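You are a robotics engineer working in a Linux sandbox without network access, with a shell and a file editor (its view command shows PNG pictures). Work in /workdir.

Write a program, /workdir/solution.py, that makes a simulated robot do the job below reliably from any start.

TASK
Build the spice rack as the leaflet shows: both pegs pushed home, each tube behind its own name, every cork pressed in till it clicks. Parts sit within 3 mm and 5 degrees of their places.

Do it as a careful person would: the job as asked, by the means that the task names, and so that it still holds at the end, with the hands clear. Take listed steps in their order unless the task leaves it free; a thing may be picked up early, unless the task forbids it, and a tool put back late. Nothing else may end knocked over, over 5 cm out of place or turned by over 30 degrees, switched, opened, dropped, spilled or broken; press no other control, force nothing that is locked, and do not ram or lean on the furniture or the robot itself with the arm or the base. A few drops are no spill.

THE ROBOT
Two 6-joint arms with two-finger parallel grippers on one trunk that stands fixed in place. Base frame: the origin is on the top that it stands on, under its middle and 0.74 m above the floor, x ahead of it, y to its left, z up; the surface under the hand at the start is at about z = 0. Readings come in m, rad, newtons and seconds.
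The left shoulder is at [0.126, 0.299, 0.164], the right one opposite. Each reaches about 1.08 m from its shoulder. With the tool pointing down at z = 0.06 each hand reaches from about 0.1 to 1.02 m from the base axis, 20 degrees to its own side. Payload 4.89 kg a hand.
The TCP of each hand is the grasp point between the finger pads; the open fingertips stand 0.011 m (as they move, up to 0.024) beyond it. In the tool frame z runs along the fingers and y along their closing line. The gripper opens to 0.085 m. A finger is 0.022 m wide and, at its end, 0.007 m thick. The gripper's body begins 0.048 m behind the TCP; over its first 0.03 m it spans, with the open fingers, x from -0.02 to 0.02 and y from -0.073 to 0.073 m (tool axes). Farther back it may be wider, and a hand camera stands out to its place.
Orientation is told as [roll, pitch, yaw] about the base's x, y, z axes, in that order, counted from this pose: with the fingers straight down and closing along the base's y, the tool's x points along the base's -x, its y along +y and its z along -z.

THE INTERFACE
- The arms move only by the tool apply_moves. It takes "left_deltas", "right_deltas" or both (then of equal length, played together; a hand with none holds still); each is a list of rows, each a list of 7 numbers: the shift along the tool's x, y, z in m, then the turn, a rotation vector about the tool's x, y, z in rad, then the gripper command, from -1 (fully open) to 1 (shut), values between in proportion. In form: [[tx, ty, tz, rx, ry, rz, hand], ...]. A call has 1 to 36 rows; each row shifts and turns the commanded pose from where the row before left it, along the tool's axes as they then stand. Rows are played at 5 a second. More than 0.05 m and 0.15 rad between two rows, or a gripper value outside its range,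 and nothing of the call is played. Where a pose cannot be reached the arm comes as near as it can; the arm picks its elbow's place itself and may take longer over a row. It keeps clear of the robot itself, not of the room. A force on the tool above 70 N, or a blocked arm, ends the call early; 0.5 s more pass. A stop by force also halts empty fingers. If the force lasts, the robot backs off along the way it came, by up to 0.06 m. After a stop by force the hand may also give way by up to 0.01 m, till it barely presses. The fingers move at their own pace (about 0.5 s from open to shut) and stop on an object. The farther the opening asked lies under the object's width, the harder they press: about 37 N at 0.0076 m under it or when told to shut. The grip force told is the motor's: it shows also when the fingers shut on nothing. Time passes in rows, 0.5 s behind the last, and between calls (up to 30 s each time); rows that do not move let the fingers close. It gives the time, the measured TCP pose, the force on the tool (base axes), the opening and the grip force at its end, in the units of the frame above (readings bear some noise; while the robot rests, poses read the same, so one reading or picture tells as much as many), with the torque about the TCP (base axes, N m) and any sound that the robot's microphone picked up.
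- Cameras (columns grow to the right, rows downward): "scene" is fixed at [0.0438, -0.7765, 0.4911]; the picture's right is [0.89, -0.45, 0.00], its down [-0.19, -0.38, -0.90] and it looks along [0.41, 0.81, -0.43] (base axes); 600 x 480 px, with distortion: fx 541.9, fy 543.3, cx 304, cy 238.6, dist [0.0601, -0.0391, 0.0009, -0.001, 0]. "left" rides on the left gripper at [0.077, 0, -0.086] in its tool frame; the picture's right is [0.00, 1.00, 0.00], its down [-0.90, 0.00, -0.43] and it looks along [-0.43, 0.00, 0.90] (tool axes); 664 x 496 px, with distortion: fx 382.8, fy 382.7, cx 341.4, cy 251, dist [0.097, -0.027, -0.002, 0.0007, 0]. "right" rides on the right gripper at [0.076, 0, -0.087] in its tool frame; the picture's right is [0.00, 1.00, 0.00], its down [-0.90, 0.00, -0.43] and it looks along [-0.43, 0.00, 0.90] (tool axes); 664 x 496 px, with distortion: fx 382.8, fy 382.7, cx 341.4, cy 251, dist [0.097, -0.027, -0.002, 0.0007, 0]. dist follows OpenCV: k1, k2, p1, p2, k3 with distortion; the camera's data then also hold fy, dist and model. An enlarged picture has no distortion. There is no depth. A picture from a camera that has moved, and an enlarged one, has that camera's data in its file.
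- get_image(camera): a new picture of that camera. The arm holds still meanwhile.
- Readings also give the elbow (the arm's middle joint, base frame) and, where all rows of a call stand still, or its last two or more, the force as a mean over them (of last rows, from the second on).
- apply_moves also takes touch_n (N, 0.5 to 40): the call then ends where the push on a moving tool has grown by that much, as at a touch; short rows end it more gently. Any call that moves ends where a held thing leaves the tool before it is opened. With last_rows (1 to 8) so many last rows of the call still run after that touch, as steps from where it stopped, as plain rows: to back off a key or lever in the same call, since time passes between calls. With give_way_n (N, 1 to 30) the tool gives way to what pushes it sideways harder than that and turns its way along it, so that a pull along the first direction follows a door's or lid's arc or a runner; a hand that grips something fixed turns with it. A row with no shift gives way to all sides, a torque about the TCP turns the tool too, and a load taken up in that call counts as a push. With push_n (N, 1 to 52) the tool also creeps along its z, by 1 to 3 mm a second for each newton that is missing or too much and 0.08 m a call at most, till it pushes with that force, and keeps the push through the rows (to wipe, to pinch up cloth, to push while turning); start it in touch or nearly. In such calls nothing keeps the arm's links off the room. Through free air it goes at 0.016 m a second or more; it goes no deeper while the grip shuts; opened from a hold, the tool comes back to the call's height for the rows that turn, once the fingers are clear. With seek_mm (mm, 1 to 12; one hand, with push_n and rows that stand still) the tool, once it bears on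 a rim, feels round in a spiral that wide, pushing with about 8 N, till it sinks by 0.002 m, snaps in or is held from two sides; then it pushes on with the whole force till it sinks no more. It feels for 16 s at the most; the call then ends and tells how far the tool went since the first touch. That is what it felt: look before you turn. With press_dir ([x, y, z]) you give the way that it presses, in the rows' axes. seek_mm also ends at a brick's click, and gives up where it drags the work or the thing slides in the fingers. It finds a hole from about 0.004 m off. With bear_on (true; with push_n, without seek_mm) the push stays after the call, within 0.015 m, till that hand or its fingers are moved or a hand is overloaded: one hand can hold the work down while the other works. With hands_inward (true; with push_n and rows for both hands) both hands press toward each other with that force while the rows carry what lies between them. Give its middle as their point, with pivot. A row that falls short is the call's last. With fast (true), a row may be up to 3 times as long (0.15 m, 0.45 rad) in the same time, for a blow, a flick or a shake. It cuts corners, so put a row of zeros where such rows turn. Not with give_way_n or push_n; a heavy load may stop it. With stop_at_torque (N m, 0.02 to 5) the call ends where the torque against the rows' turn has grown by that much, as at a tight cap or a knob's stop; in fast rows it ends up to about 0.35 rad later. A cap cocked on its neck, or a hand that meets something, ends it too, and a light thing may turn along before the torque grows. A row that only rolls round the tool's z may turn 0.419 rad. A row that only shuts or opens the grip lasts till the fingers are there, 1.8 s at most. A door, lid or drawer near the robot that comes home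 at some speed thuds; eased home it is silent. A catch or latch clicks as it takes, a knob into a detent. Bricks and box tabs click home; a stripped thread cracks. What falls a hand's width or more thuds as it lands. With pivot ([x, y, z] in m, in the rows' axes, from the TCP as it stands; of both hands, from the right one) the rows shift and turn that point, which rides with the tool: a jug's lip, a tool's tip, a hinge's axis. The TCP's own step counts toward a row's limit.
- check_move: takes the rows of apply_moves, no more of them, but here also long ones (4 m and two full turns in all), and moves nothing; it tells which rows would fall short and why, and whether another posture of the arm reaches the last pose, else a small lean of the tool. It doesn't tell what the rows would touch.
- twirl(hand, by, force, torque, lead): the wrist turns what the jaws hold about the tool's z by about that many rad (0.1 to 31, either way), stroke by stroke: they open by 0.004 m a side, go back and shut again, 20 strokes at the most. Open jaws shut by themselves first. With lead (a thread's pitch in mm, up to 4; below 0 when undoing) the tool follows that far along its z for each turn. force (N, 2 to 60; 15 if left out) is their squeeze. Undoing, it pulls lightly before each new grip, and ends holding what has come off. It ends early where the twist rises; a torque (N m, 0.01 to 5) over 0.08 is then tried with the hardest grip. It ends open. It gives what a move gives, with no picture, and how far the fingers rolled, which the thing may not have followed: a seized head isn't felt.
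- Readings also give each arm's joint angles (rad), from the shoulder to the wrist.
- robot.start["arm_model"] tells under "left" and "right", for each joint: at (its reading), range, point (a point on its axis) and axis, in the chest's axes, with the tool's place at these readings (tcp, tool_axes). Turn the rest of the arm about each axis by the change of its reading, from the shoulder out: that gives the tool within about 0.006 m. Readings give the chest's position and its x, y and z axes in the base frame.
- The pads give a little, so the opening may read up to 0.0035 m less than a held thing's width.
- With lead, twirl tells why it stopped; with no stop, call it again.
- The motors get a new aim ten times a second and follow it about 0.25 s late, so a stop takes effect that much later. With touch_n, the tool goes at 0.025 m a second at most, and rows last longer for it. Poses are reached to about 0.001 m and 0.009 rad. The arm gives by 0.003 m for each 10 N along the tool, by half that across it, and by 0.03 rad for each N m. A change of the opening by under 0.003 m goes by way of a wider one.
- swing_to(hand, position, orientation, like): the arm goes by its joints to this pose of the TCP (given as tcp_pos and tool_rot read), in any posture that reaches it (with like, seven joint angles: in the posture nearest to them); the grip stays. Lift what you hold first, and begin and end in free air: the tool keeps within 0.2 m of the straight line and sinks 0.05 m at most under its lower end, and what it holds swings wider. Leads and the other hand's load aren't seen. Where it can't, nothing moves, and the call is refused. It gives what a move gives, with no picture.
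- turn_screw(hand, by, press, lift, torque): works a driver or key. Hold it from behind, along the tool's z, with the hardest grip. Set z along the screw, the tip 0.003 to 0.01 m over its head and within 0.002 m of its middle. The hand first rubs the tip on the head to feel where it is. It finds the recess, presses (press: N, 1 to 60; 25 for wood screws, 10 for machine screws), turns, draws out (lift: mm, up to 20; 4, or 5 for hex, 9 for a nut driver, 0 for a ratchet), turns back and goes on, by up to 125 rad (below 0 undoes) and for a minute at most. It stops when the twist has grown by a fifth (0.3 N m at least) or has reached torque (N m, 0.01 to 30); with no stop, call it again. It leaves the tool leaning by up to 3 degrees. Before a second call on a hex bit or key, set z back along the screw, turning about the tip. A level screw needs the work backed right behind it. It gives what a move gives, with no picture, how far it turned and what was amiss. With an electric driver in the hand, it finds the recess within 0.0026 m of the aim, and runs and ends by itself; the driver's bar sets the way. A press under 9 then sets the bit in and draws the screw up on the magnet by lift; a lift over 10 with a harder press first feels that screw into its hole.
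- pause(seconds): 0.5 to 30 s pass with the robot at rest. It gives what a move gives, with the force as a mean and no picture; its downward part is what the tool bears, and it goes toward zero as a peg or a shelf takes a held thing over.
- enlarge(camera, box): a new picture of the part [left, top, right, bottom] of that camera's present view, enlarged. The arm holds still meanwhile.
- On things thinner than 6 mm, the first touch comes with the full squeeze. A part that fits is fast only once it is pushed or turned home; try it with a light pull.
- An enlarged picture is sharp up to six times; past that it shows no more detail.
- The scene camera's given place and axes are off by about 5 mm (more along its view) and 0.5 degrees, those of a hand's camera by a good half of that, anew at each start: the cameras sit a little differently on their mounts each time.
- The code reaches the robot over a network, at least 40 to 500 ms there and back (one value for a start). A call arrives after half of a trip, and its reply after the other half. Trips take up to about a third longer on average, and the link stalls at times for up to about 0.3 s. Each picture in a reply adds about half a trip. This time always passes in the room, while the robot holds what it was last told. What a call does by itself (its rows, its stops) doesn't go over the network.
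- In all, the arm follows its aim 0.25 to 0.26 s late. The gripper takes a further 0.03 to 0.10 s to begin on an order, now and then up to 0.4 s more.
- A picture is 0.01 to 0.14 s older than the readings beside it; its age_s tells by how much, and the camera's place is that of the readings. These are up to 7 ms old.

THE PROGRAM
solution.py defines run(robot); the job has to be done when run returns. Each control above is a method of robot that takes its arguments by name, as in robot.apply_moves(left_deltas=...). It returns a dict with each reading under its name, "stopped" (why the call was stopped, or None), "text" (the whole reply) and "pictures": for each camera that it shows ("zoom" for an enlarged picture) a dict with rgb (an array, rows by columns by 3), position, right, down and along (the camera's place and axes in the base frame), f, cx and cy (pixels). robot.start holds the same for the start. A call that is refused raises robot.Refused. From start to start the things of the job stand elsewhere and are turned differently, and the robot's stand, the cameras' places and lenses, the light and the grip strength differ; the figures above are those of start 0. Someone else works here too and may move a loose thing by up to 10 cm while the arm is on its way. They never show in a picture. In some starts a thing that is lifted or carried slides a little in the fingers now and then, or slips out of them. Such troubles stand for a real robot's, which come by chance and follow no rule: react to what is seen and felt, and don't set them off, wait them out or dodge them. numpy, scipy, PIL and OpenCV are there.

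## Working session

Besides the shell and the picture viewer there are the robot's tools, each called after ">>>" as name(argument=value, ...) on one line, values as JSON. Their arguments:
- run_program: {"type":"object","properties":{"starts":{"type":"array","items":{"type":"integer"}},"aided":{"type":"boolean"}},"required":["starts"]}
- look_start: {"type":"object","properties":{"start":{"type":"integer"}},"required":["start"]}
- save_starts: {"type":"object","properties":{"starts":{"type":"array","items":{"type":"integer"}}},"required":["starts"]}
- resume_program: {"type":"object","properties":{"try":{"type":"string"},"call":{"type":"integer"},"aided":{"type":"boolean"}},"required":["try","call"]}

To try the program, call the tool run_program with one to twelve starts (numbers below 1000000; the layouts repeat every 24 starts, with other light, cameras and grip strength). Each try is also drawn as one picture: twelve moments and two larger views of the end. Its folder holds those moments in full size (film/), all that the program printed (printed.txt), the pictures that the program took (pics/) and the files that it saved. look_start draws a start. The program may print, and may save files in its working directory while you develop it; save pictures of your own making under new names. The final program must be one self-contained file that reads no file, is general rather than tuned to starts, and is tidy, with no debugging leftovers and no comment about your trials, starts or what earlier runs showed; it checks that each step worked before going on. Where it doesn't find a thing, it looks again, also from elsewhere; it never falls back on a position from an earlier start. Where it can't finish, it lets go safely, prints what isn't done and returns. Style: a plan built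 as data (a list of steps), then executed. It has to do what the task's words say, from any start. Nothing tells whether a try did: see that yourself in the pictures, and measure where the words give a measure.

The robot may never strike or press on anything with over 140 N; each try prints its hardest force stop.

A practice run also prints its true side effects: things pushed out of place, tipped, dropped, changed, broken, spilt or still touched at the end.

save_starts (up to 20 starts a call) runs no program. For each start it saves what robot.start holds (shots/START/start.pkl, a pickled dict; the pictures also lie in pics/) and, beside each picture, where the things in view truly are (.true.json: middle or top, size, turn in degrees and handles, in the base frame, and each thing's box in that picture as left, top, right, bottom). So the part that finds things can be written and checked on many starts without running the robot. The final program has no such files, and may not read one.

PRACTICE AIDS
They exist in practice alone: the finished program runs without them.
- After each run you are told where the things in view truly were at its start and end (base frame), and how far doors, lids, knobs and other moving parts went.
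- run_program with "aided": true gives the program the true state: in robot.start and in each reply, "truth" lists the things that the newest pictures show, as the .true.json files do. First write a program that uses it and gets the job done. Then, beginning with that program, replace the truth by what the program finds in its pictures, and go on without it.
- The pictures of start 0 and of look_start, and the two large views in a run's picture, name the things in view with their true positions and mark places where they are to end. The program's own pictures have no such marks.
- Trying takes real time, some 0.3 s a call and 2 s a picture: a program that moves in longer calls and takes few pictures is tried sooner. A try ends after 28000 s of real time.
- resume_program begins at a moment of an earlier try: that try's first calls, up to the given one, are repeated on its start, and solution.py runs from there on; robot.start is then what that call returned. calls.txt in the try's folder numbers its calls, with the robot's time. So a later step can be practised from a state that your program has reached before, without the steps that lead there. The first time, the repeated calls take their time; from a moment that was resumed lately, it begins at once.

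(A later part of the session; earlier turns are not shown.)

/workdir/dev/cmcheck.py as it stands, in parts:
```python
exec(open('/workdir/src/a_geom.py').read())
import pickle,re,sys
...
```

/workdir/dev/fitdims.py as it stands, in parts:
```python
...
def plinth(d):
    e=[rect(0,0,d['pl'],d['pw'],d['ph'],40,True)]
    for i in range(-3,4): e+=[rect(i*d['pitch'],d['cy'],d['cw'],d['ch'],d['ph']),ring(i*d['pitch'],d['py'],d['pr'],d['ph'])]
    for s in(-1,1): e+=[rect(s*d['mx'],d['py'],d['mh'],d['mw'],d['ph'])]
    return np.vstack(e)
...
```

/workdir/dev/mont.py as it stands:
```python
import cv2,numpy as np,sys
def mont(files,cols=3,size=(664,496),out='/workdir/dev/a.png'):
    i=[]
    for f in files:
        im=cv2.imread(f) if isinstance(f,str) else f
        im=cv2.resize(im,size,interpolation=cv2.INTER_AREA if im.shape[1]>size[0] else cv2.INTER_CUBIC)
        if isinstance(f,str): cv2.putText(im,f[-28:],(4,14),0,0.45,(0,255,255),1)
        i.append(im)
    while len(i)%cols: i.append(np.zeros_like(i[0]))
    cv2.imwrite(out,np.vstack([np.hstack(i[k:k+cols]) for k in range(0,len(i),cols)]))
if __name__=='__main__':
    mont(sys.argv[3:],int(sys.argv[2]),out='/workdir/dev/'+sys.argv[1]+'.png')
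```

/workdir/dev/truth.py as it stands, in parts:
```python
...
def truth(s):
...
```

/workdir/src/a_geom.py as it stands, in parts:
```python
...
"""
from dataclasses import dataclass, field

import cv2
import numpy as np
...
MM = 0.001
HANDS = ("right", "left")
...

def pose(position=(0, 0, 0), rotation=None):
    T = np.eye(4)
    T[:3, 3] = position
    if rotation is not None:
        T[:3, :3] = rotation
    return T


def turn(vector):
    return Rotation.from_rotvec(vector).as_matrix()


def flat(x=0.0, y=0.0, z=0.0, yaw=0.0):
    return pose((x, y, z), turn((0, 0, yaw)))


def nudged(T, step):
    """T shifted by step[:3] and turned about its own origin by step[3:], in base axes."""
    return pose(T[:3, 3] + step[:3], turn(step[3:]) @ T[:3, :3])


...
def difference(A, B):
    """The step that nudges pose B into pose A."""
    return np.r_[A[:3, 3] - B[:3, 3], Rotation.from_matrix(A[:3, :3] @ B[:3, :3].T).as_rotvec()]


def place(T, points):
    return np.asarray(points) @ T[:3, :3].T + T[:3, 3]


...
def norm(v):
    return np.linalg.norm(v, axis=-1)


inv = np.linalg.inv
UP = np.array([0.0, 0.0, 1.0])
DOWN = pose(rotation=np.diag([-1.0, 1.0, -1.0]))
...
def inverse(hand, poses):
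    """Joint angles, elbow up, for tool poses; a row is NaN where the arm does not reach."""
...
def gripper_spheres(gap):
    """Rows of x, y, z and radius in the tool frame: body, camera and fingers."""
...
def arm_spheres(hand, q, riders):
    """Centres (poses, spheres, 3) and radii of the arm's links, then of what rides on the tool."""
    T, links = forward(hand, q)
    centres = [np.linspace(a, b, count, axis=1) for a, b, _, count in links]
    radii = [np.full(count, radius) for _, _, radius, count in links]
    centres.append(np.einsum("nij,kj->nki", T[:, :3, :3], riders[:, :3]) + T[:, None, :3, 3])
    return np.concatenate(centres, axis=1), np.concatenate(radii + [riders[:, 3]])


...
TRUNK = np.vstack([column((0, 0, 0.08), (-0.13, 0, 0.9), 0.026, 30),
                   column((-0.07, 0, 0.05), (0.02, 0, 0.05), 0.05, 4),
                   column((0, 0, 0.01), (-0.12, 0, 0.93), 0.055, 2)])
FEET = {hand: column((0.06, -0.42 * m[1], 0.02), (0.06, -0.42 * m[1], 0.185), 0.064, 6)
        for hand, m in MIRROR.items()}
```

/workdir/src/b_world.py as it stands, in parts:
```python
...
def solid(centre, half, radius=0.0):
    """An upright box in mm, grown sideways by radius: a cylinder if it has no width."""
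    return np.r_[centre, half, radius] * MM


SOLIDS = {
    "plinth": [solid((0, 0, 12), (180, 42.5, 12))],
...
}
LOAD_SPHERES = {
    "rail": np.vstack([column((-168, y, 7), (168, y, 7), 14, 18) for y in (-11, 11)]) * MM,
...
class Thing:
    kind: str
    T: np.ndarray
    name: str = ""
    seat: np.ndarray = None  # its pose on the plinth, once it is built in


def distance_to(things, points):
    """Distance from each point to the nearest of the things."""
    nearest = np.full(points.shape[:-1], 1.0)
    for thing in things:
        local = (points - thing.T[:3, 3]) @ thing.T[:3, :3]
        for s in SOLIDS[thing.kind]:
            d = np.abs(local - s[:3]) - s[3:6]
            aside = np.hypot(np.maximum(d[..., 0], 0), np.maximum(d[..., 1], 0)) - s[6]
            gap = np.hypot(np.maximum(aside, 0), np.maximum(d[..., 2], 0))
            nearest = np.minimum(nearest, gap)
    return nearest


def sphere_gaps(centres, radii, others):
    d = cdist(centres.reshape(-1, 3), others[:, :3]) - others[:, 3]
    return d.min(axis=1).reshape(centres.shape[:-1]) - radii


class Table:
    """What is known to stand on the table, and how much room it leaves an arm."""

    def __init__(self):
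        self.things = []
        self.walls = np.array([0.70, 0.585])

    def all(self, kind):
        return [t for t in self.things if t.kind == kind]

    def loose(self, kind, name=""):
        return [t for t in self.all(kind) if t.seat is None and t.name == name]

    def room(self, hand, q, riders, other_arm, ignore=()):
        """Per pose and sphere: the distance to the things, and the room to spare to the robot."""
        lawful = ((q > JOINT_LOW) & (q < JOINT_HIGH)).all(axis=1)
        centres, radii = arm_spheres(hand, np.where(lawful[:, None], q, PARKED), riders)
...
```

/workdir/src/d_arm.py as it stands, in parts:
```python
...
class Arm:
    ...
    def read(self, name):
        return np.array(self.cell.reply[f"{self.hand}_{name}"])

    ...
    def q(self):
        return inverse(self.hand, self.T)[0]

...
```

View /workdir/dev/a.png

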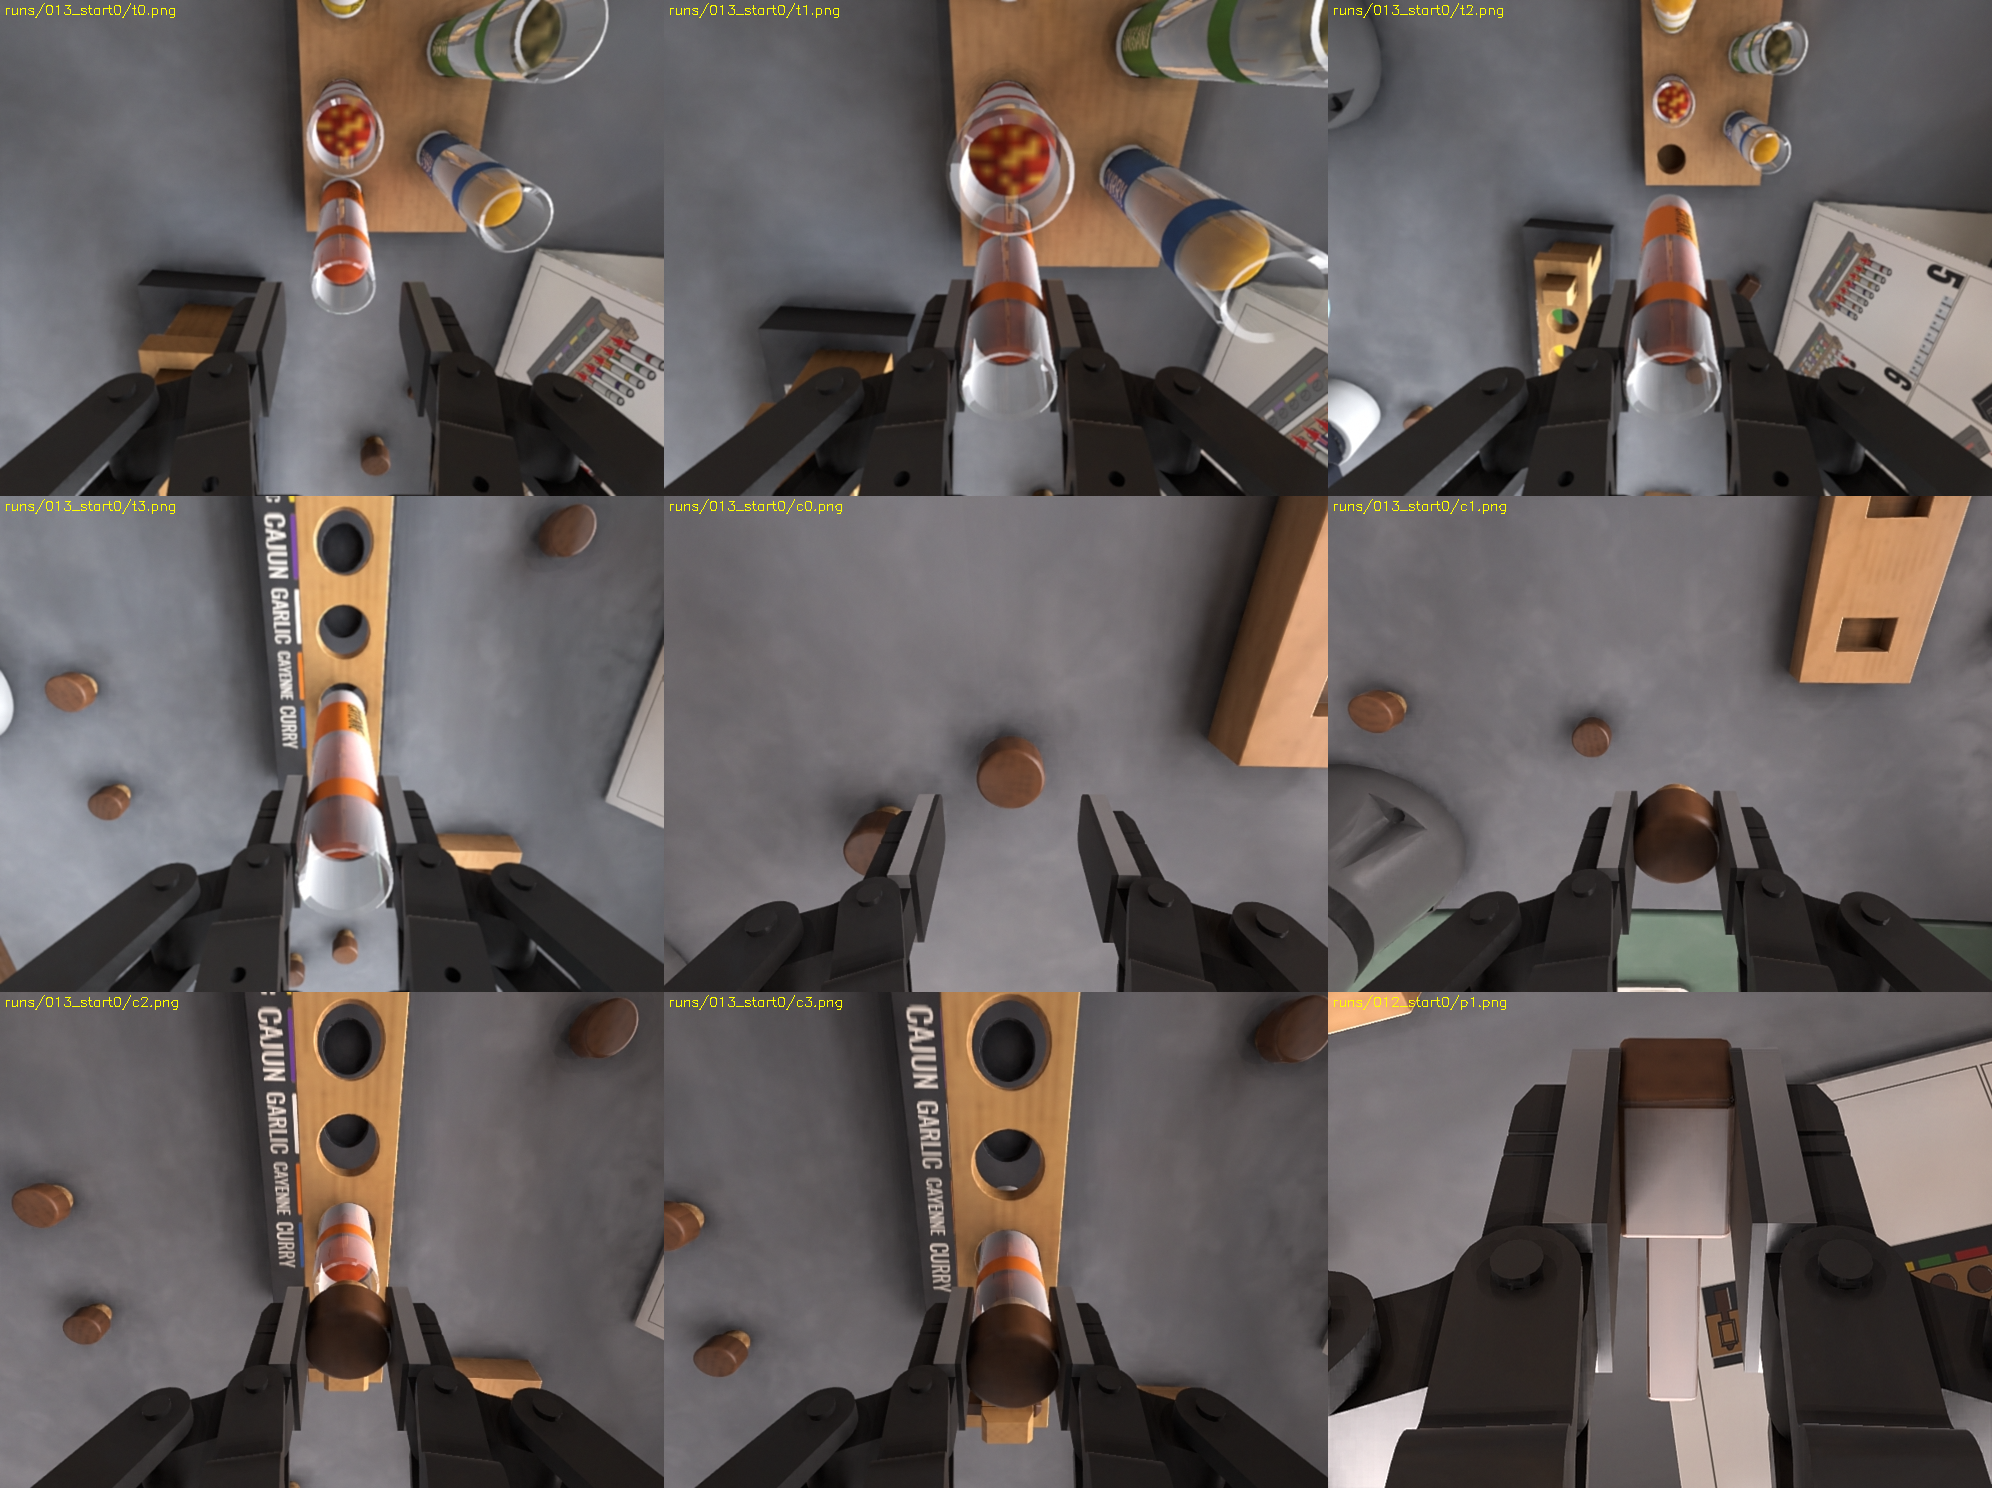

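```bash
cd /workdir; cat > src/c1_edges.py <<'E'


# ---------------------------------------------------------------- pictures and edge fitting

class View:
    """One picture of a hand camera, with what is needed to compare a model with it."""

    def __init__(self, picture, arm, robot_spheres):
        self.arm, self.lens = arm, picture
        self.given = pose(picture["position"], np.c_[picture["right"], picture["down"], picture["along"]])
        self.rgb = picture["rgb"].astype(np.float32)
        self.size = np.array(self.rgb.shape[1::-1])
        red, green, blue = np.moveaxis(np.log(self.rgb + 12), 2, 0)
        self.tone = np.dstack([(red + green + blue) / 3, red - blue, green - (red + blue) / 2])
        smooth = cv2.GaussianBlur(self.tone, (0, 0), 1.0)
        slope = np.gradient(smooth, axis=1) + 1j * np.gradient(smooth, axis=0)
        grain = (slope ** 2).sum(2) / ((np.abs(slope) ** 2).sum(2) + 0.02 ** 2)
        self.grain = np.dstack([grain.real, grain.imag]).astype(np.float32)  # doubled edge angles
        self.robot_depth = self.depth_of(robot_spheres)

    @property
    def T(self):
        return self.given @ pose(self.arm.mount[:3], turn(self.arm.mount[3:]))

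    @property
    def eye(self):
        return self.T[:3, 3]

    def depth_of(self, spheres):
        """Distance to the nearest sphere along the ray of every fourth pixel."""
        lens = self.lens
        matrix = np.array([[lens["f"], 0, lens["cx"]], [0, lens["fy"], lens["cy"]], [0, 0, 1]])
        pixels = np.dstack(np.meshgrid(*(np.arange(2.0, n + 2, 4) for n in self.size)))
        rays = cv2.undistortPoints(pixels.reshape(-1, 1, 2), matrix, np.array(lens["dist"]))[:, 0]
        rays = np.c_[rays, np.ones(len(rays))]
        rays /= norm(rays)[:, None]
        depth = np.full(len(rays), np.inf)
        for centre, radius in zip(place(inv(self.given), spheres[:, :3]), spheres[:, 3]):
            if norm(centre) > radius + 0.02:
                along = rays @ centre
                hit = (along > 0) & (centre @ centre - along ** 2 < radius ** 2)
                depth[hit] = np.minimum(depth[hit], along[hit])
        return depth.reshape(pixels.shape[:2])

    def project(self, points):
        lens, T = self.lens, self.T
        d = (points - T[:3, 3]) @ T[:3, :3]
        x, y = (np.clip(d[..., i] / np.maximum(d[..., 2], 1e-6), -1.4, 1.4) for i in (0, 1))
        k1, k2, p1, p2, k3 = lens["dist"]
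        r2 = np.minimum(x * x + y * y, 1.5)
        scale = 1 + r2 * (k1 + r2 * (k2 + r2 * k3))
        return np.stack([lens["f"] * (x * scale + 2 * p1 * x * y + p2 * (r2 + 2 * x * x)) + lens["cx"],
                         lens["fy"] * (y * scale + p1 * (r2 + 2 * y * y) + 2 * p2 * x * y) + lens["cy"]], -1)

    def shows(self, points):
        """Which points are in the picture and not behind the robot."""
        uv = self.project(points)
        u, v = np.moveaxis(np.clip(uv, 0, self.size - 1).astype(int) // 4, -1, 0)
        framed = ((uv > 5) & (uv < self.size - 6)).all(axis=-1)
        return framed & (norm(points - self.eye) < self.robot_depth[v, u])

    def pixels_per_metre(self, point):
        return self.lens["f"] / norm(point - self.eye)


def sample(image, uv):
    rows = uv.reshape(len(uv), -1, 2).astype(np.float32)
    found = cv2.remap(image, rows, None, cv2.INTER_LINEAR)
    return found.reshape(uv.shape[:-1] + image.shape[2:])


def hidden(things, eye, points):
    """Which points lie behind one of the things."""
    blocked = np.zeros(len(points), bool)
    for thing in things:
        start = place(inv(thing.T), eye)
        ray = place(inv(thing.T), points) - start + 1e-9
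        for s in SOLIDS[thing.kind]:
            o, half = start - s[:3], s[3:6] + [s[6], s[6], 0] - 0.3 * MM
            a, b = (-half - o) / ray, (half - o) / ray
            near, far = np.minimum(a, b).max(axis=1), np.maximum(a, b).min(axis=1)
            if s[6]:
                speed = (ray[:, :2] ** 2).sum(axis=1)
                middle = -ray[:, :2] @ o[:2] / speed
                chord = np.sqrt(np.maximum(middle ** 2 - (o[:2] @ o[:2] - half[0] ** 2) / speed, 0))
                near, far = np.maximum(near, middle - chord), np.minimum(far, middle + chord)
            blocked |= (near < far) & (near < 1) & (far > 0)
    return blocked


def visible_edges(thing, view, around):
    """The thing's edge points (own frame) that the view shows, their pixels and normals."""
    edges = outline(thing.kind, place(inv(thing.T), view.eye))
    points = place(thing.T, edges[:, :3])
    keep = view.shows(points)
    keep[keep] = ~hidden([t for t in around if t is not thing] + [thing], view.eye, points[keep])
    uv = view.project(points[keep])
    along = view.project(place(thing.T, edges[keep, :3] + 0.1 * MM * edges[keep, 3:])) - uv
    return edges[keep, :3], uv, along[:, ::-1] * [1, -1] / (norm(along)[:, None] + 1e-12)


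def agreement(grain, uv, normals):
    """From -1 to 1: how well edges at these pixels run as the normals say."""
    doubled = np.c_[normals[:, 0] ** 2 - normals[:, 1] ** 2, 2 * normals[:, 0] * normals[:, 1]]
    return (sample(grain, uv) * doubled).sum(axis=-1)


def support(thing, views, around):
    """How well the views bear the thing out; about 0 where there is nothing."""
    marks = [np.zeros(8)]
    for view in views:
        _, uv, normals = visible_edges(thing, view, around)
        if len(uv):
            marks.append(agreement(view.grain, uv, normals))
    return float(np.concatenate(marks).mean())


def sweep(thing, views, freedom, around):
    """Moves the thing to the best pose on a grid over the first three rows of its freedom."""
    sights = [(view, *visible_edges(thing, view, around)) for view in views]
    sights = [sight for sight in sights if len(sight[1]) > 8]
    if not sights:
        return
    grain = max(1.2 * MM, 1.4 / max(sight[0].pixels_per_metre(thing.middle) for sight in sights))
    arms = outline(thing.kind, UP)[:, :3] @ thing.T[:3, :3].T
    reach = [norm(row[:3] + np.cross(row[3:], arms)).max() for row in freedom[:3]]
    axes = [np.linspace(-1, 1, 2 * min(int(r / grain), 12) + 1) * (r > grain) for r in reach]
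    grid = np.stack(np.meshgrid(*axes), axis=-1).reshape(-1, len(axes))
    steps = grid @ freedom[:3]
    turns = turn(steps[:, 3:]) @ thing.T[:3, :3]
    total, count = 0, 0
    for view, local, _, normals in sights:
        some = slice(None, None, len(local) * len(sights) // 400 + 1)
        points = np.einsum("nij,kj->nki", turns, local[some]) + (thing.T[:3, 3] + steps[:, :3])[:, None]
        blurred = cv2.GaussianBlur(view.grain, (0, 0), 0.6 * grain * view.pixels_per_metre(thing.middle))
        total = total + agreement(blurred, view.project(points), normals[some]).sum(axis=1)
        count += points.shape[1]
    thing.T = nudged(thing.T, steps[np.argmax(total / count - 0.02 * (grid ** 2).sum(axis=1))])


def matches(thing, view, around, reach):
    """For each visible edge point, the nearest clear edge along its normal in the picture."""
    local, uv, normals = visible_edges(thing, view, around)
    if len(uv) < 8:
        return None
    scale = view.pixels_per_metre(thing.middle)
    reach = max(1.5, reach * scale)
    offsets = np.arange(-reach - 2, reach + 2.01, 0.25)
    aside = normals[:, None, None, ::-1] * [1, -1] * np.linspace(-1.5, 1.5, 4)[:, None]
    colours = sample(view.rgb, uv[:, None, None] + normals[:, None, None] * offsets[:, None, None] + aside)
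    colours = colours.mean(axis=2)
    slope = 4 * norm(gaussian_filter1d(colours, 3, axis=1, order=1)) / (colours.mean(axis=(1, 2))[:, None] + 20)
    peak = (slope > np.roll(slope, 1, axis=1)) & (slope >= np.roll(slope, -1, axis=1))
    peak &= np.abs(offsets) <= reach
    best = np.argmax(np.sqrt(slope) * peak * np.exp(-0.8 * (offsets / reach) ** 2), axis=1)
    strength = (slope * peak)[np.arange(len(best)), best]
    good = strength > 0.02
    target = uv + normals * offsets[best, None]
    return view, local[good], target[good], normals[good] / scale, np.minimum(strength[good] / 0.12, 1)


def least_squares(found, apply, size, tolerance):
    """Finds x (prior: within 1) such that the pose apply(x) lays the edges on their matches."""
    found = [match for match in found if match is not None]
    x = np.zeros(size)

    def misses(x):
        T = apply(x)
        return np.concatenate([((view.project(place(T, local)) - target) * normals).sum(axis=1)
                               for view, local, target, normals, _ in found])

    for _ in range(4 if found else 0):
        miss = misses(x)
        slope = np.array([misses(x + 1e-3 * e) - miss for e in np.eye(size)]) / 1e-3
        weight = np.concatenate([match[4] for match in found]) / (1 + (miss / tolerance) ** 2) / MM ** 2
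        x = x - np.linalg.solve(slope * weight @ slope.T + np.eye(size), slope * weight @ miss + x)
    return apply(x)


def fit(thing, views, freedom, around=()):
    """Moves the thing, within the rows of its freedom, onto its edges; returns its support."""
    around = [t for t in around if norm(t.middle - thing.middle) < 0.4]
    origin = thing.T
    sweep(thing, views, freedom, around)
    for reach in (2 * MM, 1.2 * MM, 0.8 * MM):
        found = [matches(thing, view, around, reach) for view in views]
        start = thing.T
        thing.T = least_squares(found, lambda x: nudged(start, x @ freedom), len(freedom), reach / 3)
    return support(thing, views, around)


def sliding(distance, angle):
    """The freedom of a thing that lies on the table."""
    return np.diag([distance, distance, 0, 0, 0, angle])[[0, 1, 5]]


def calibrate(arm, plinth, views, around=()):
    """Finds how the arm's camera sits, and the plinth with it, from views all round the plinth."""
    found = []
    for view in views:
        seen = Thing("plinth", plinth.T)
        if fit(seen, [view], sliding(0.014, 0.04), around) > FOUND:
            found.append(matches(seen, view, around, 1.5 * MM))
    spread = np.repeat([5 * MM, 0.01], 3)
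    for reach in (6 * MM, 1.5 * MM, 0.8 * MM):
        start, mount = plinth.T, arm.mount

        def apply(x):
            arm.mount = mount + x[3:] * spread
            return nudged(start, x[:3] @ sliding(0.02, 0.05))

        plinth.T = least_squares(found, apply, 9, reach / 3)
        found = [matches(plinth, view, around, 1.2 * MM) for view in views]
    return min(support(plinth, [view], around) for view in views)
E
python3 - <<'E'
s=open('/workdir/src/b_world.py').read()
a=s.index('SOLIDS = {'); b=s.index('LOAD_SPHERES')
new='''def segment(a, b):
    """Rows of point and direction along a straight edge given in mm."""
    a, b = np.array(a, float), np.array(b, float)
    count = int(np.clip(norm(b - a) / 2.5, 3, 40))
    points = a + (b - a) * np.linspace(0.1, 0.9, count)[:, None]
    return np.c_[points * MM, np.tile((b - a) / norm(b - a), (count, 1))]


def rectangle(centre, half):
    """The edges of a rectangle whose half size is 0 along one axis."""
    u, v = np.diag(half)[np.nonzero(half)]
    corners = np.array(centre) + [-u - v, u - v, u + v, v - u]
    return np.vstack([segment(corners[i - 1], corners[i]) for i in range(4)])


def circle(centre, radius):
    angle = np.linspace(0, 2 * np.pi, 24, endpoint=False)
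    out = np.c_[np.cos(angle), np.sin(angle), 0 * angle]
    return np.c_[(centre + radius * out) * MM, np.cross(UP, out)]


POCKETS = np.arange(-120, 121, 40)
ROW, ENDS = 10.5, (-158, 158)
PATCHES = [((x, -14.5, 24), (17.2, 6.5, 0)) for x in POCKETS]
SOLIDS = {
    "plinth": [solid((0, 0, 12), (180, 42.5, 12))],
    "rail": [solid((0, 0, 7), (180, 22, 7))],
    "upright": [solid((0, 0, 7), (9, 15, 7)), solid((0, 0, 40), (9, 22, 26)),
                solid((0, 0, 81.5), (9, 12, 15.5)), solid((0, 0, 99), (6.35, 9.25, 2))],
    "peg": [solid((0, -20, 0), (8, 12, 8)), solid((0, 12, 0), (4, 20, 4))],
    "tube": [solid((0, 0, 65), (0, 0, 65), 12.2)],
    "cork": [solid((0, 0, 18.5), (0, 0, 6.5), 13.15), solid((0, 0, 6), (0, 0, 6), 9.5)],
    "holder": [solid((0, 0, 15), (108, 54, 15))],
    "block": [solid((0, 0, 10), (65, 33, 10))],
    "leaflet": [solid((0, 150, -1), (210, 150, 1))],
}
MARKS = {
    "plinth": [rectangle(*patch) for patch in PATCHES] + [circle((x, ROW, 24), 13.25) for x in POCKETS],
    "rail": [circle((x, 0, 14), 13.45) for x in POCKETS] + [rectangle((x, 0, 14), (9.6, 12.5, 0)) for x in ENDS],
    "upright": [rectangle((0, y, 84.5), (4.5, 0, 4.5)) for y in (-12, 12)],
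}
'''
s=s[:a]+new+s[b:]
s=s.replace('''built in

''','''built in

    @property
    def middle(self):
        return place(self.T, np.mean(SOLIDS[self.kind], axis=0)[:3])


@cache
def fixed_edges(kind):
    """The edges of a kind's solids, but for those where two solids join, and its marks."""
    rows = list(MARKS.get(kind, []))
    for s in SOLIDS[kind]:
        centre, half, radius = s[:3] / MM, s[3:6] / MM, s[6] / MM
        ends = [centre - half * UP, centre + half * UP]
        if radius:
            edges = [circle(end, radius) for end in ends]
        else:
            corners = half * [(1, 1, 0), (1, -1, 0), (-1, 1, 0), (-1, -1, 0)]
            edges = [rectangle(end, half * [1, 1, 0]) for end in ends]
            edges += [segment(ends[0] + c, ends[1] + c) for c in corners if half[2] > 2]
        edges = np.vstack(edges)
        rows.append(edges[distance_from([o for o in SOLIDS[kind] if o is not s], edges[:, :3]) > 0.1 * MM])
    return np.vstack(rows)


def outline(kind, eye):
    """Rows of point and direction along all edges of a kind, as seen from eye in its frame."""
    rows = [fixed_edges(kind)]
    for _, _, z, _, _, half, radius in np.array(SOLIDS[kind]) / MM:
        if 0 < radius < norm(eye[:2]) / MM:
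            for side in (-1, 1):
                angle = np.arctan2(eye[1], eye[0]) + side * np.arccos(radius * MM / norm(eye[:2]))
                x, y = radius * np.cos(angle), radius * np.sin(angle)
                rows.append(segment((x, y, z - half), (x, y, z + half)))
    return np.vstack(rows)

''')
a=s.index('def distance_to'); b=s.index('def sphere_gaps')
s=s[:a]+'''def distance_from(solids, points):
    nearest = np.full(points.shape[:-1], 1.0)
    for s in solids:
        d = np.abs(points - s[:3]) - s[3:6]
        aside = np.hypot(np.maximum(d[..., 0], 0), np.maximum(d[..., 1], 0)) - s[6]
        nearest = np.minimum(nearest, np.hypot(np.maximum(aside, 0), np.maximum(d[..., 2], 0)))
    return nearest


def distance_to(things, points):
    """Distance from each point to the nearest of the things."""
    nearest = np.full(points.shape[:-1], 1.0)
    for thing in things:
        local = (points - thing.T[:3, 3]) @ thing.T[:3, :3]
        nearest = np.minimum(nearest, distance_from(SOLIDS[thing.kind], local))
    return nearest


'''+s[b:]
open('/workdir/src/b_world.py','w').write(s)
g=open('/workdir/src/a_geom.py').read()
g=g.replace('from dataclasses import dataclass, field\n','from dataclasses import dataclass\nfrom functools import cache\n')
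open('/workdir/src/a_geom.py','w').write(g)
E
cat > dev/off.py <<'E'
import glob,pickle,time,sys,os
os.chdir('/workdir'); sys.path.insert(0,'/workdir/dev')
for f in sorted(glob.glob('/workdir/src/[abc]*.py')): exec(compile(open(f).read(),f,'exec'))
FOUND=globals().get('FOUND',0.25)
from mont import mont
TRUTH=pickle.load(open('/workdir/dev/truth.pkl','rb'))
np.set_printoptions(precision=2,suppress=True,linewidth=170)
class A:
    def __init__(s,h): s.hand=h; s.mount=np.zeros(6)
def spheres(q,gap=.085):
    S=[TRUNK]
    for h in HANDS:
        c,r=arm_spheres(h,q[h],gripper_spheres(gap)); S+=[np.c_[c[0],r],FEET[h]]
    return np.vstack(S)
def load(f):
    o=pickle.load(open(f,'rb')); arms={h:A(h) for h in HANDS}
    return arms,[View(x['pic'],arms[x['hand']],spheres(x['q'])) for x in o]
SETS={int(f.split('start')[1].split('/')[0]):f for f in sorted(glob.glob('/workdir/runs/01[56]_start*/survey.pkl'))}
def tr(s,name): return [t for t in TRUTH[s%24] if name in t['name']]
def draw(view,things,around=(),k=1):
    im=view.rgb[:,:,::-1].astype(np.uint8).copy(); im=cv2.resize(im,None,fx=k,fy=k,interpolation=cv2.INTER_CUBIC)
    for t in things:
        for u in (visible_edges(t,view,list(around) or things)[1]+.5)*k-.5: cv2.circle(im,(int(u[0]*16),int(u[1]*16)),10,(0,255,0),-1,cv2.LINE_AA,4)
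    return im
E
cat > /tmp/t1.py <<'E'
exec(open('/workdir/dev/off.py').read())
C={}
for s,f in SETS.items():
    t0=time.time(); arms,V=load(f); t1=time.time()
    t=tr(s,'plinth')[0]; T0=flat(*t['centre'][:2],0,np.radians(t['yaw'])); out=[]
    for h in HANDS:
        P=Thing('plinth',T0); vs=[v for v in V if v.arm.hand==h]; vs=[v for v in vs if v.shows(place(T0,fixed_edges('plinth')[:,:3])).mean()>.45]
        sup=calibrate(arms[h],P,vs); sc=[]
        for v in vs:
            Q=Thing('plinth',P.T); fit(Q,[v],sliding(.001,.005)); sc.append(difference(Q.T,P.T)[[0,1,5]]*1e3)
        print(s,h[0],len(vs),'sup %.2f'%sup,'mount',arms[h].mount*1e3,'d',difference(P.T,T0)[[0,1,5]]*1e3,'scatter',np.std(sc,0))
    C[s]={h:arms[h].mount for h in HANDS}
    if s==0: print(t1-t0,time.time()-t1)
pickle.dump(C,open('dev/mounts.pkl','wb'))
E
python3 /tmp/t1.py
```

```text
0 r 6 sup 0.85 mount [-1.25 -0.57  2.61  0.46 -2.95  3.22] d [ 0.74 -0.71 -2.24] scatter [0.08 0.06 0.26]
0 l 8 sup 0.78 mount [-0.38  3.71 -0.97 -0.96  1.17  1.19] d [-0.63  0.34 -0.11] scatter [0.13 0.19 0.52]
0.7488229274749756 3.3290717601776123
1 r 5 sup 0.84 mount [-2.88  0.8  -3.59  2.69  1.07 -2.01] d [-0.1   0.63  1.15] scatter [0.08 0.07 0.16]
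1 l 7 sup 0.83 mount [ 2.22 -2.04  5.28 -2.32  2.67  0.29] d [ 1.77  0.55 -3.43] scatter [0.05 0.07 0.28]
3 r 6 sup 0.84 mount [ 0.06 -2.35 -1.97  1.74 -0.82 -0.45] d [ 0.46 -1.1  -7.4 ] scatter [0.04 0.03 0.29]
3 l 8 sup 0.84 mount [ 2.06 -1.66  2.17  0.09  3.77  0.17] d [-1.04 -1.81 -8.03] scatter [0.05 0.11 0.38]
4 r 7 sup 0.84 mount [ 0.12  4.5  -0.79 -0.45  1.79 -5.13] d [ 1.   -1.09 -0.68] scatter [0.05 0.18 0.35]
4 l 5 sup 0.83 mount [-2.17  2.55  1.5  -5.81 -1.87 -1.84] d [-0.05 -0.35 -1.01] scatter [0.1  0.07 0.2 ]
5 r 6 sup 0.82 mount [-1.84  0.95  0.81  2.95  3.94  0.76] d [ 1.54 -0.69 -0.15] scatter [0.09 0.15 0.16]
5 l 8 sup 0.79 mount [ 0.86  2.04  2.02 -0.88  0.74  0.37] d [-0.55 -0.87  0.14] scatter [0.06 0.1  0.42]
7 r 5 sup 0.86 mount [-0.47  0.39 -0.65 -6.04  0.13 -2.31] d [-0.6   0.9   8.12] scatter [0.04 0.09 0.26]
7 l 7 sup 0.84 mount [-1.36 -2.17  1.32 -3.16 -2.6   3.92] d [1.44 0.5  6.3 ] scatter [0.06 0.1  0.27]
8 r 6 sup 0.85 mount [-0.22 -0.12  0.84  0.77  4.68  0.59] d [-0.02  0.41 -6.46] scatter [0.11 0.18 0.29]
8 l 8 sup 0.81 mount [-0.87  0.16  5.25  0.96  0.17  3.01] d [ 1.45  0.66 -5.31] scatter [0.09 0.18 0.2 ]
9 r 5 sup 0.81 mount [ 1.92  0.05 -2.64 -2.9  -2.88 -0.39] d [-0.05  1.28 -6.58] scatter [0.07 0.12 0.34]
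9 l 6 sup 0.81 mount [ 0.11 -0.88 -0.46  0.91  0.18 -1.98] d [ 1.06 -0.11 -8.57] scatter [0.07 0.15 0.65]
12 r 7 sup 0.75 mount [ 1.04 -3.12 -1.2  -0.31  3.39  1.  ] d [0.86 0.62 1.72] scatter [0.16 0.08 0.6 ]
12 l 7 sup 0.82 mount [ 0.12 -0.11 -1.5  -0.91 -5.2   1.53] d [ 0.3  -1.03  2.17] scatter [0.04 0.08 0.26]
13 r 5 sup 0.80 mount [-0.75  0.96 -2.84  0.44  0.49  8.75] d [ -0.87  -0.59 -10.31] scatter [0.06 0.08 0.14]
13 l 6 sup 0.76 mount [-0.1  -0.93 -3.48 -7.7   2.04  0.98] d [-1.27  0.72 -5.1 ] scatter [0.07 0.05 0.43]
15 r 6 sup 0.85 mount [ 0.24 -1.73 -8.1  -4.32 -1.34 -1.6 ] d [-0.45  0.35  9.33] scatter [0.06 0.05 0.17]
15 l 8 sup 0.81 mount [-1.68  3.25 -3.25 -2.56  1.87  3.44] d [0.93 0.21 8.44] scatter [0.08 0.11 0.22]
17 r 6 sup 0.83 mount [-2.25 -0.69  1.06  1.57 -3.4   3.35] d [ 0.43  1.26 -0.1 ] scatter [0.06 0.07 0.31]
17 l 6 sup 0.85 mount [ 1.28  1.71  3.95 -3.72  0.43  1.99] d [ 2.12  0.35 -0.1 ] scatter [0.05 0.1  0.21]
18 r 5 sup 0.85 mount [-1.17  0.69 -3.09 -0.48  4.12 -4.83] d [-0.77  0.77  7.7 ] scatter [0.03 0.11 0.23]
18 l 6 sup 0.81 mount [-0.15 -1.23  2.2  -2.03  2.93 -1.51] d [1.03 0.67 5.87] scatter [0.05 0.08 0.3 ]
20 r 5 sup 0.79 mount [-0.39 -0.92 -1.1  -4.17  2.45  0.14] d [-0.87  0.28  8.16] scatter [0.09 0.02 0.19]
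20 l 6 sup 0.84 mount [-1.59 -0.5  -6.64  1.19 -1.51 -0.39] d [1.1  0.84 8.74] scatter [0.05 0.11 0.23]
21 r 6 sup 0.84 mount [-0.08 -1.88 -4.08  1.04  3.88  0.69] d [-0.1   0.47 -4.1 ] scatter [0.06 0.03 0.19]
21 l 8 sup 0.82 mount [ 2.26  2.2  -2.71 -1.42 -1.65  0.68] d [ 1.03 -0.07 -4.81] scatter [0.12 0.1  0.41]
22 r 6 sup 0.79 mount [ 0.51  0.99 -3.02  2.5   0.96  2.01] d [ 1.38  0.39 -1.54] scatter [0.09 0.22 0.55]
22 l 6 sup 0.85 mount [ 0.93 -0.94 -3.51 -0.33 -0.65  7.25] d [ 0.43 -0.82 -1.54] scatter [0.04 0.07 0.28]
26 r 7 sup 0.86 mount [ 1.34 -3.39 -1.86  6.39 -3.3  -1.45] d [ 0.07 -1.28 -7.59] scatter [0.09 0.11 0.44]
26 l 7 sup 0.84 mount [-0.79  0.63 -1.79  1.79 -1.56 -2.12] d [-1.46  0.11 -6.99] scatter [0.09 0.12 0.28]
34 r 7 sup 0.82 mount [ 3.93  0.79  1.48 -5.   -3.47 -1.64] d [-0.7   0.68  3.48] scatter [0.08 0.15 0.47]
34 l 7 sup 0.83 mount [-0.51  0.67  2.29  0.73  4.7   1.76] d [1.24 1.6  2.05] scatter [0.03 0.13 0.5 ]
35 r 7 sup 0.77 mount [ 3.26 -0.12 -2.42  2.92  4.8  -0.07] d [0.23 0.91 3.37] scatter [0.08 0.09 0.31]
35 l 7 sup 0.82 mount [ 0.85 -0.46  5.43 -3.8   3.7  -2.59] d [ 1.38 -0.29  3.78] scatter [0.04 0.13 0.53]
```

```bash
cd /workdir; cat > /tmp/t2.py <<'E'
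exec(open('/workdir/dev/off.py').read())
from scipy.optimize import minimize
M=pickle.load(open('dev/mounts.pkl','rb'))
def ld(s):
    arms,V=load(SETS[s])
    for h in HANDS: arms[h].mount=M[s][h]
    return V
def dimfit(kind,make,p0,T,V,around=(),fr=sliding(.002,.01)):
    p=np.array(p0,float)
    def setp(p): make(p); fixed_edges.cache_clear()
    th=Thing(kind,T); setp(p); fit(th,V,sliding(.015,.08),around)
    def sc(i,d):
        q=p.copy(); q[i]+=d; setp(q); return support(th,V,around)
    for rng in (8,4,2,1,.5,.5):
        for i in range(len(p)):
            ds=np.linspace(-rng,rng,9); v=np.array([sc(i,d) for d in ds]); p[i]+=ds[np.argmax(v)]
        setp(p); s=fit(th,V,fr,around)
    return p,th,s
if __name__=='__main__':
  ims=[]
  for s in (21,26,12):
    V=ld(s); L=[v for v in V if v.arm.hand=='left']
    tb=tr(s,'tube'); yaw=np.radians(tb[0]['yaw']); P={t['name']:np.array(t['centre']) for t in tb}
    c=(P['cayenne tube']+P['garlic tube'])/4+P['oregano tube']/2
    def mk(p): SOLIDS['holder']=[solid((0,0,p[2]/2),(p[0],p[1],p[2]/2))]
    p,th,su=dimfit('holder',mk,(108,54,30),flat(c[0],c[1],0,yaw),L[:4])
    print(s,'holder',p,su); print(place(inv(th.T),np.array(list(P.values()))).T*1e3,list(P))
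    ims.append(draw(L[0],[th])); ims.append(draw(L[1],[th]))
    # tube marks
    T=[Thing('tube',flat(x,y,.008,yaw)) for x,y,_ in P.values()]
    for t in T: fit(t,L[:2],sliding(.003,0),T+[th])
    zs=np.arange(20,132,1.); r=[]
    for z in zs:
        e=circle((0,0,z),12.3); m=[]
        for t in T:
            for v in L[:3]:
                pts=place(t.T,e[:,:3]); k=v.shows(pts)&~hidden(T+[th],v.eye,pts)
                if k.any():
                    uv=v.project(pts[k]); a=v.project(pts[k]+1e-4*e[k,3:]@t.T[:3,:3].T)-uv; m.append(agreement(v.grain,uv,a[:,::-1]*[1,-1]/norm(a)[:,None]))
        r.append(np.concatenate(m).mean() if m else 0)
    r=np.array(r); print([(z,round(float(x),2)) for z,x,a,b in zip(zs,r,np.roll(r,1),np.roll(r,-1)) if x>a and x>b and x>.15])
  mont(ims,3)
E
python3 /tmp/t2.py
```

```text
21 holder [104.88  52.75  25.25] 0.7878499530422729
[[ 27.55   0.79 -26.45 -53.21 -80.46  81.54  54.79]
 [-30.    28.11 -29.77  27.35 -30.54 -30.23  27.88]
 [ 73.    73.    73.    73.    73.    73.    73.  ]] ['red pepper tube', 'oregano tube', 'turmeric tube', 'cajun tube', 'garlic tube', 'cayenne tube', 'curry tube']
[(np.float64(23.0), 0.77), (np.float64(61.0), 0.86), (np.float64(97.0), 0.72), (np.float64(109.0), 0.77)]
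26 holder [104.88  52.5   26.25] 0.7113458803559266
[[ 28.25   0.61 -25.9  -52.47 -79.98  82.33  54.7 ]
 [-27.96  30.46 -27.28  30.2  -27.6  -27.64  30.77]
 [ 73.    73.    73.    73.    73.    73.    73.  ]] ['red pepper tube', 'oregano tube', 'turmeric tube', 'cajun tube', 'garlic tube', 'cayenne tube', 'curry tube']
[(np.float64(25.0), 0.73), (np.float64(60.0), 0.88), (np.float64(98.0), 0.72), (np.float64(108.0), 0.83), (np.float64(130.0), 0.63)]
12 holder [107.5   53.5   21.25] 0.7137671740896374
[[ 28.29   0.54 -25.83 -53.31  82.14  54.66 -79.68]
 [-28.02  29.41 -28.67  29.73 -28.33  30.06 -28.36]
 [ 73.    73.    73.    73.    73.    73.    73.  ]] ['red pepper tube', 'oregano tube', 'turmeric tube', 'cajun tube', 'cayenne tube', 'curry tube', 'garlic tube']
[(np.float64(20.0), 0.75), (np.float64(23.0), 0.74), (np.float64(60.0), 0.85), (np.float64(96.0), 0.71), (np.float64(109.0), 0.72), (np.float64(120.0), 0.44)]
```

View /workdir/dev/a.png

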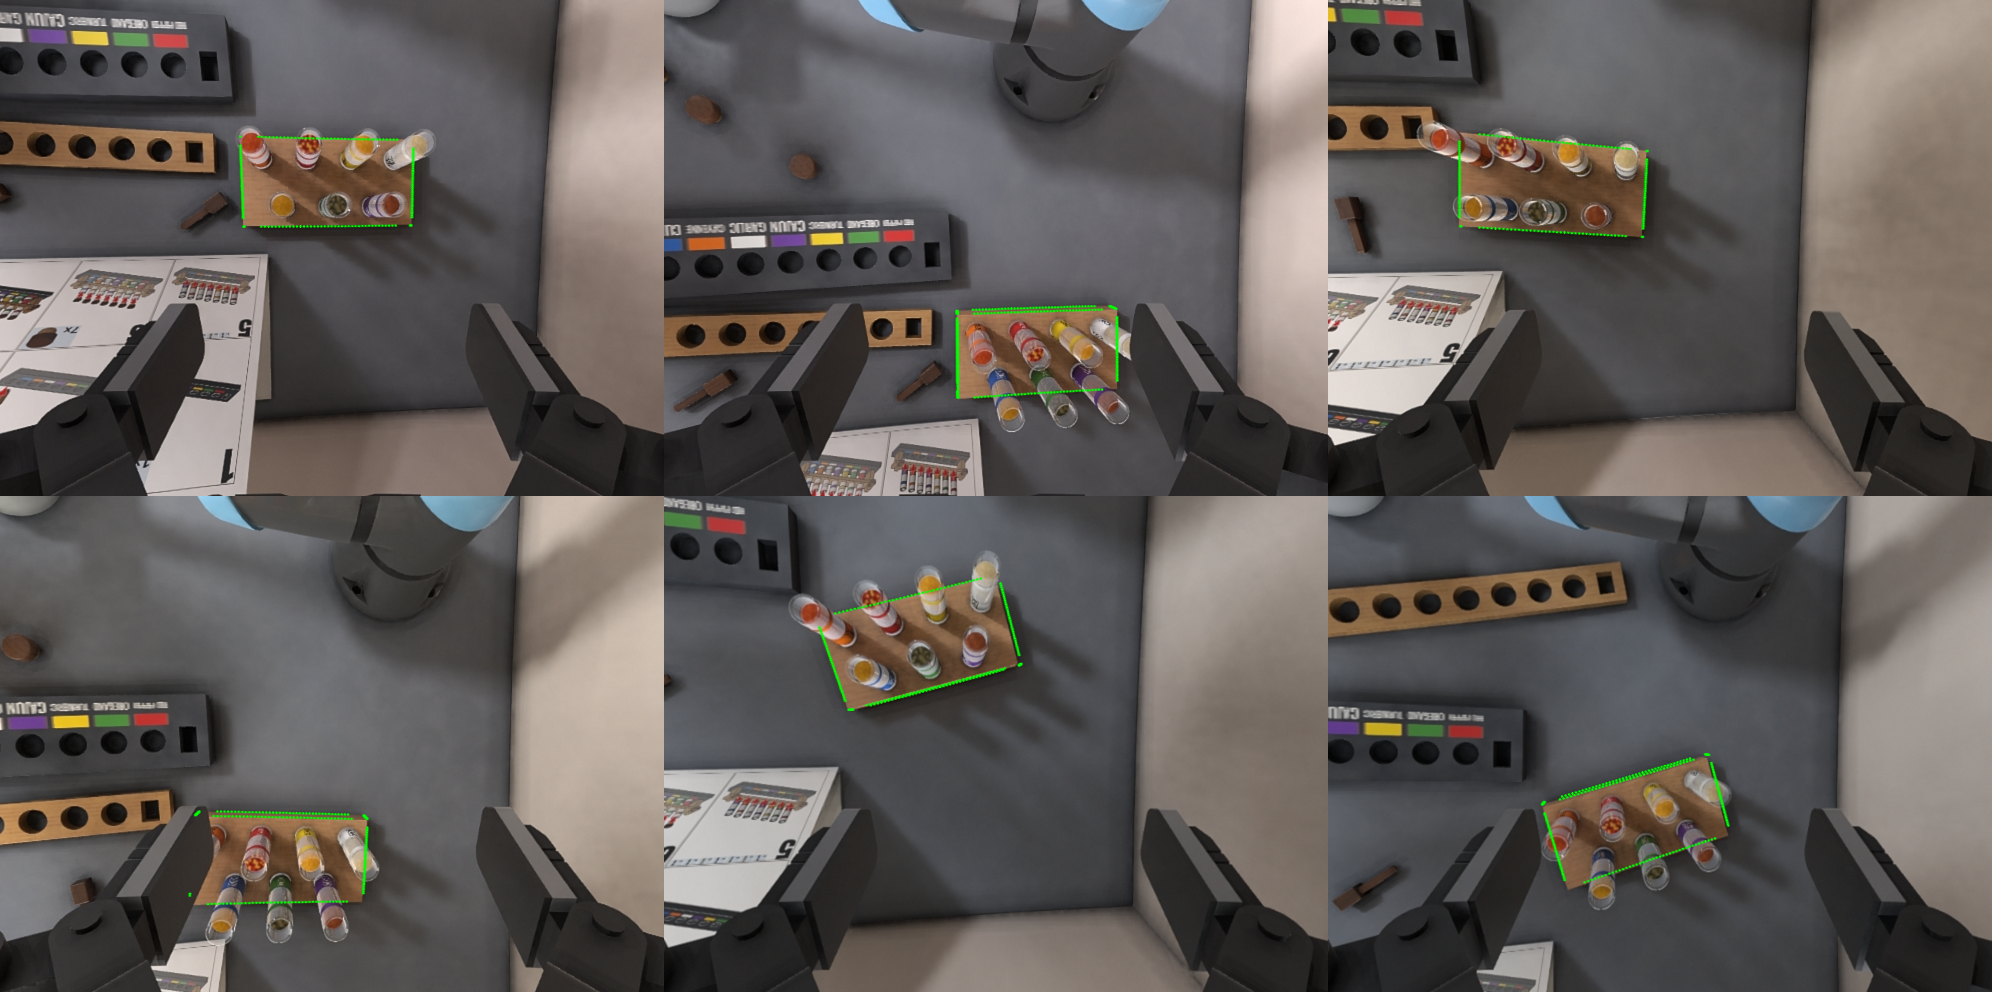

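```bash
cd /workdir; cat > /tmp/t3.py <<'E'
exec(open('/tmp/t2.py').read().split("if __name__")[0])
def closeup(f,h,mount):
    p=pickle.load(open(f,'rb')); L=p['last']; a=A(h); a.mount=mount; S=[TRUNK]
    for g in HANDS:
        T=pose(L[g+'_tcp_pos'],Rotation.from_euler('xyz',L[g+'_tool_rot']).as_matrix())@DOWN
        c,r=arm_spheres(g,inverse(g,T),gripper_spheres(L[g+'_finger_gap'])); S.append(np.c_[c[0],r])
        if g==h: a.T=T
    p.setdefault('fy',p['f']); p.setdefault('dist',np.zeros(5))
    return View(p,a,np.nan_to_num(np.vstack(S)))
def which(f):
    p=pickle.load(open(f,'rb')); L=p['last']
    return min(HANDS,key=lambda h:norm(np.array(L[h+'_tcp_pos'])-p['position']))
def cu(n): f=f'runs/{n}.pkl'; h=which(f); return closeup(f,h,M[0][h])
if __name__=='__main__':
    V=[cu('013_start0/'+n) for n in ('t0','t1')]; W=ld(0)[:2]; print([v.arm.hand for v in V])
    tb=tr(0,'tube'); yaw=np.radians(tb[0]['yaw']); P={t['name']:np.array(t['centre']) for t in tb}
    c=(P['cayenne tube']+P['garlic tube'])/4+P['oregano tube']/2
    def mk(p): SOLIDS['holder']=[solid((0,0,p[2]/2),(p[0],p[1],p[2]/2))]
    p,th,su=dimfit('holder',mk,(105,53,27),flat(c[0],c[1],0,yaw),V+W+[cu('013_start0/t2')]); print(p,su)
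    T={n:Thing('tube',flat(x,y,.008,yaw)) for n,(x,y,_) in P.items()}; ar=list(T.values())+[th]
    def mk(p):
        MARKS['tube']=[circle((0,0,z),p[4]) for z in p[:4]]; SOLIDS['tube']=[solid((0,0,p[5]/2),(0,0,p[5]/2),p[6])]
    for n in ('curry tube','oregano tube','cayenne tube'):
        p,t,su=dimfit('tube',mk,(24,60,97,109,12.3,130,12.2),T[n].T,V+W,[x for x in ar if x is not T[n]]); print(n,p,su); T[n].T=t.T
    ims=[draw(v,ar) for v in V]
    for s,(x,y,yaw) in {21:(.385,-.2,-1.3),0:(.425,-.2,-1.57)}.items():
        V=ld(s); R=[v for v in V if v.arm.hand=='right']
        def mk(p):
            SOLIDS['block']=[solid((0,0,p[2]/2),(p[0],p[1],p[2]/2))]; MARKS['block']=[rectangle((k*p[3],0,p[2]),(p[4],p[5],0)) for k in (1,-1)]
        mk((65,33,20,35,9.5,15.5)); fixed_edges.cache_clear(); b=Thing('block',flat(x,y,0,yaw)); fit(b,R,sliding(.04,.2))
        p,b,su=dimfit('block',mk,(65,33,20,35,9.5,15.5),b.T,R); print('block',p,su,b.T[:3,3]); ims.append(draw(R[2],[b]))
    V=ld(21); L=[V[i] for i in (0,1,2,3,9,10,11)]
    def mk(p):
        a=np.radians(p[2]); SOLIDS['leaflet']=[solid((0,p[1]/2,-.5),(p[0],p[1]/2,.5))]
    best=[]
    for tilt in range(48,70,2):
        mk((210,297,0)); fixed_edges.cache_clear()
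        l=Thing('leaflet',flat(.548,.09,.002,-np.pi/2)@pose(rotation=turn((np.radians(tilt),0,0)))); su=fit(l,L,sliding(.03,.05)); best.append((su,tilt,l.T))
    print([(round(a,2),b) for a,b,_ in best]); T=max(best,key=lambda b:b[0])[2]
    p,l,su=dimfit('leaflet',mk,(210,297,0),T,L,fr=np.diag([.002,.002,.002,.02,.02,.01])); print(p,su,l.T*1e3)
    ims+=[draw(L[2],[l]),draw(L[0],[l])]
    mont(ims,3)
E
python3 /tmp/t3.py
```

```text
['left', 'left']
[104.5   52.    27.38] 0.6905267721552361
curry tube [ 22.5   59.12  97.12 107.25  12.55 130.38  12.7 ] 0.8079841694739092
oregano tube [  8.    59.25  98.5  108.    12.3  132.5   12.45] 0.805440513170315
cayenne tube [  8.    58.38  96.75 107.25  12.3  130.88  12.45] 0.7197388053488628
block [65.38 35.   22.38 35.   10.   16.25] 0.9292322267820176 [ 0.37 -0.22  0.  ]
block [64.75 36.   22.38 35.   10.12 16.25] 0.9356785175422845 [ 0.43 -0.2   0.  ]
[(0.67, 48), (0.68, 50), (0.7, 52), (0.73, 54), (0.77, 56), (0.79, 58), (0.84, 60), (0.89, 62), (0.74, 64), (0.69, 66), (0.67, 68)]
[209.75 301.88 -16.  ] 0.9454509353577276 [[   4.16  496.7  -867.91  527.  ]
 [-999.99    3.62   -2.73  114.11]
 [   1.78  867.91  496.71    5.86]
 [   0.      0.      0.   1000.  ]]
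```

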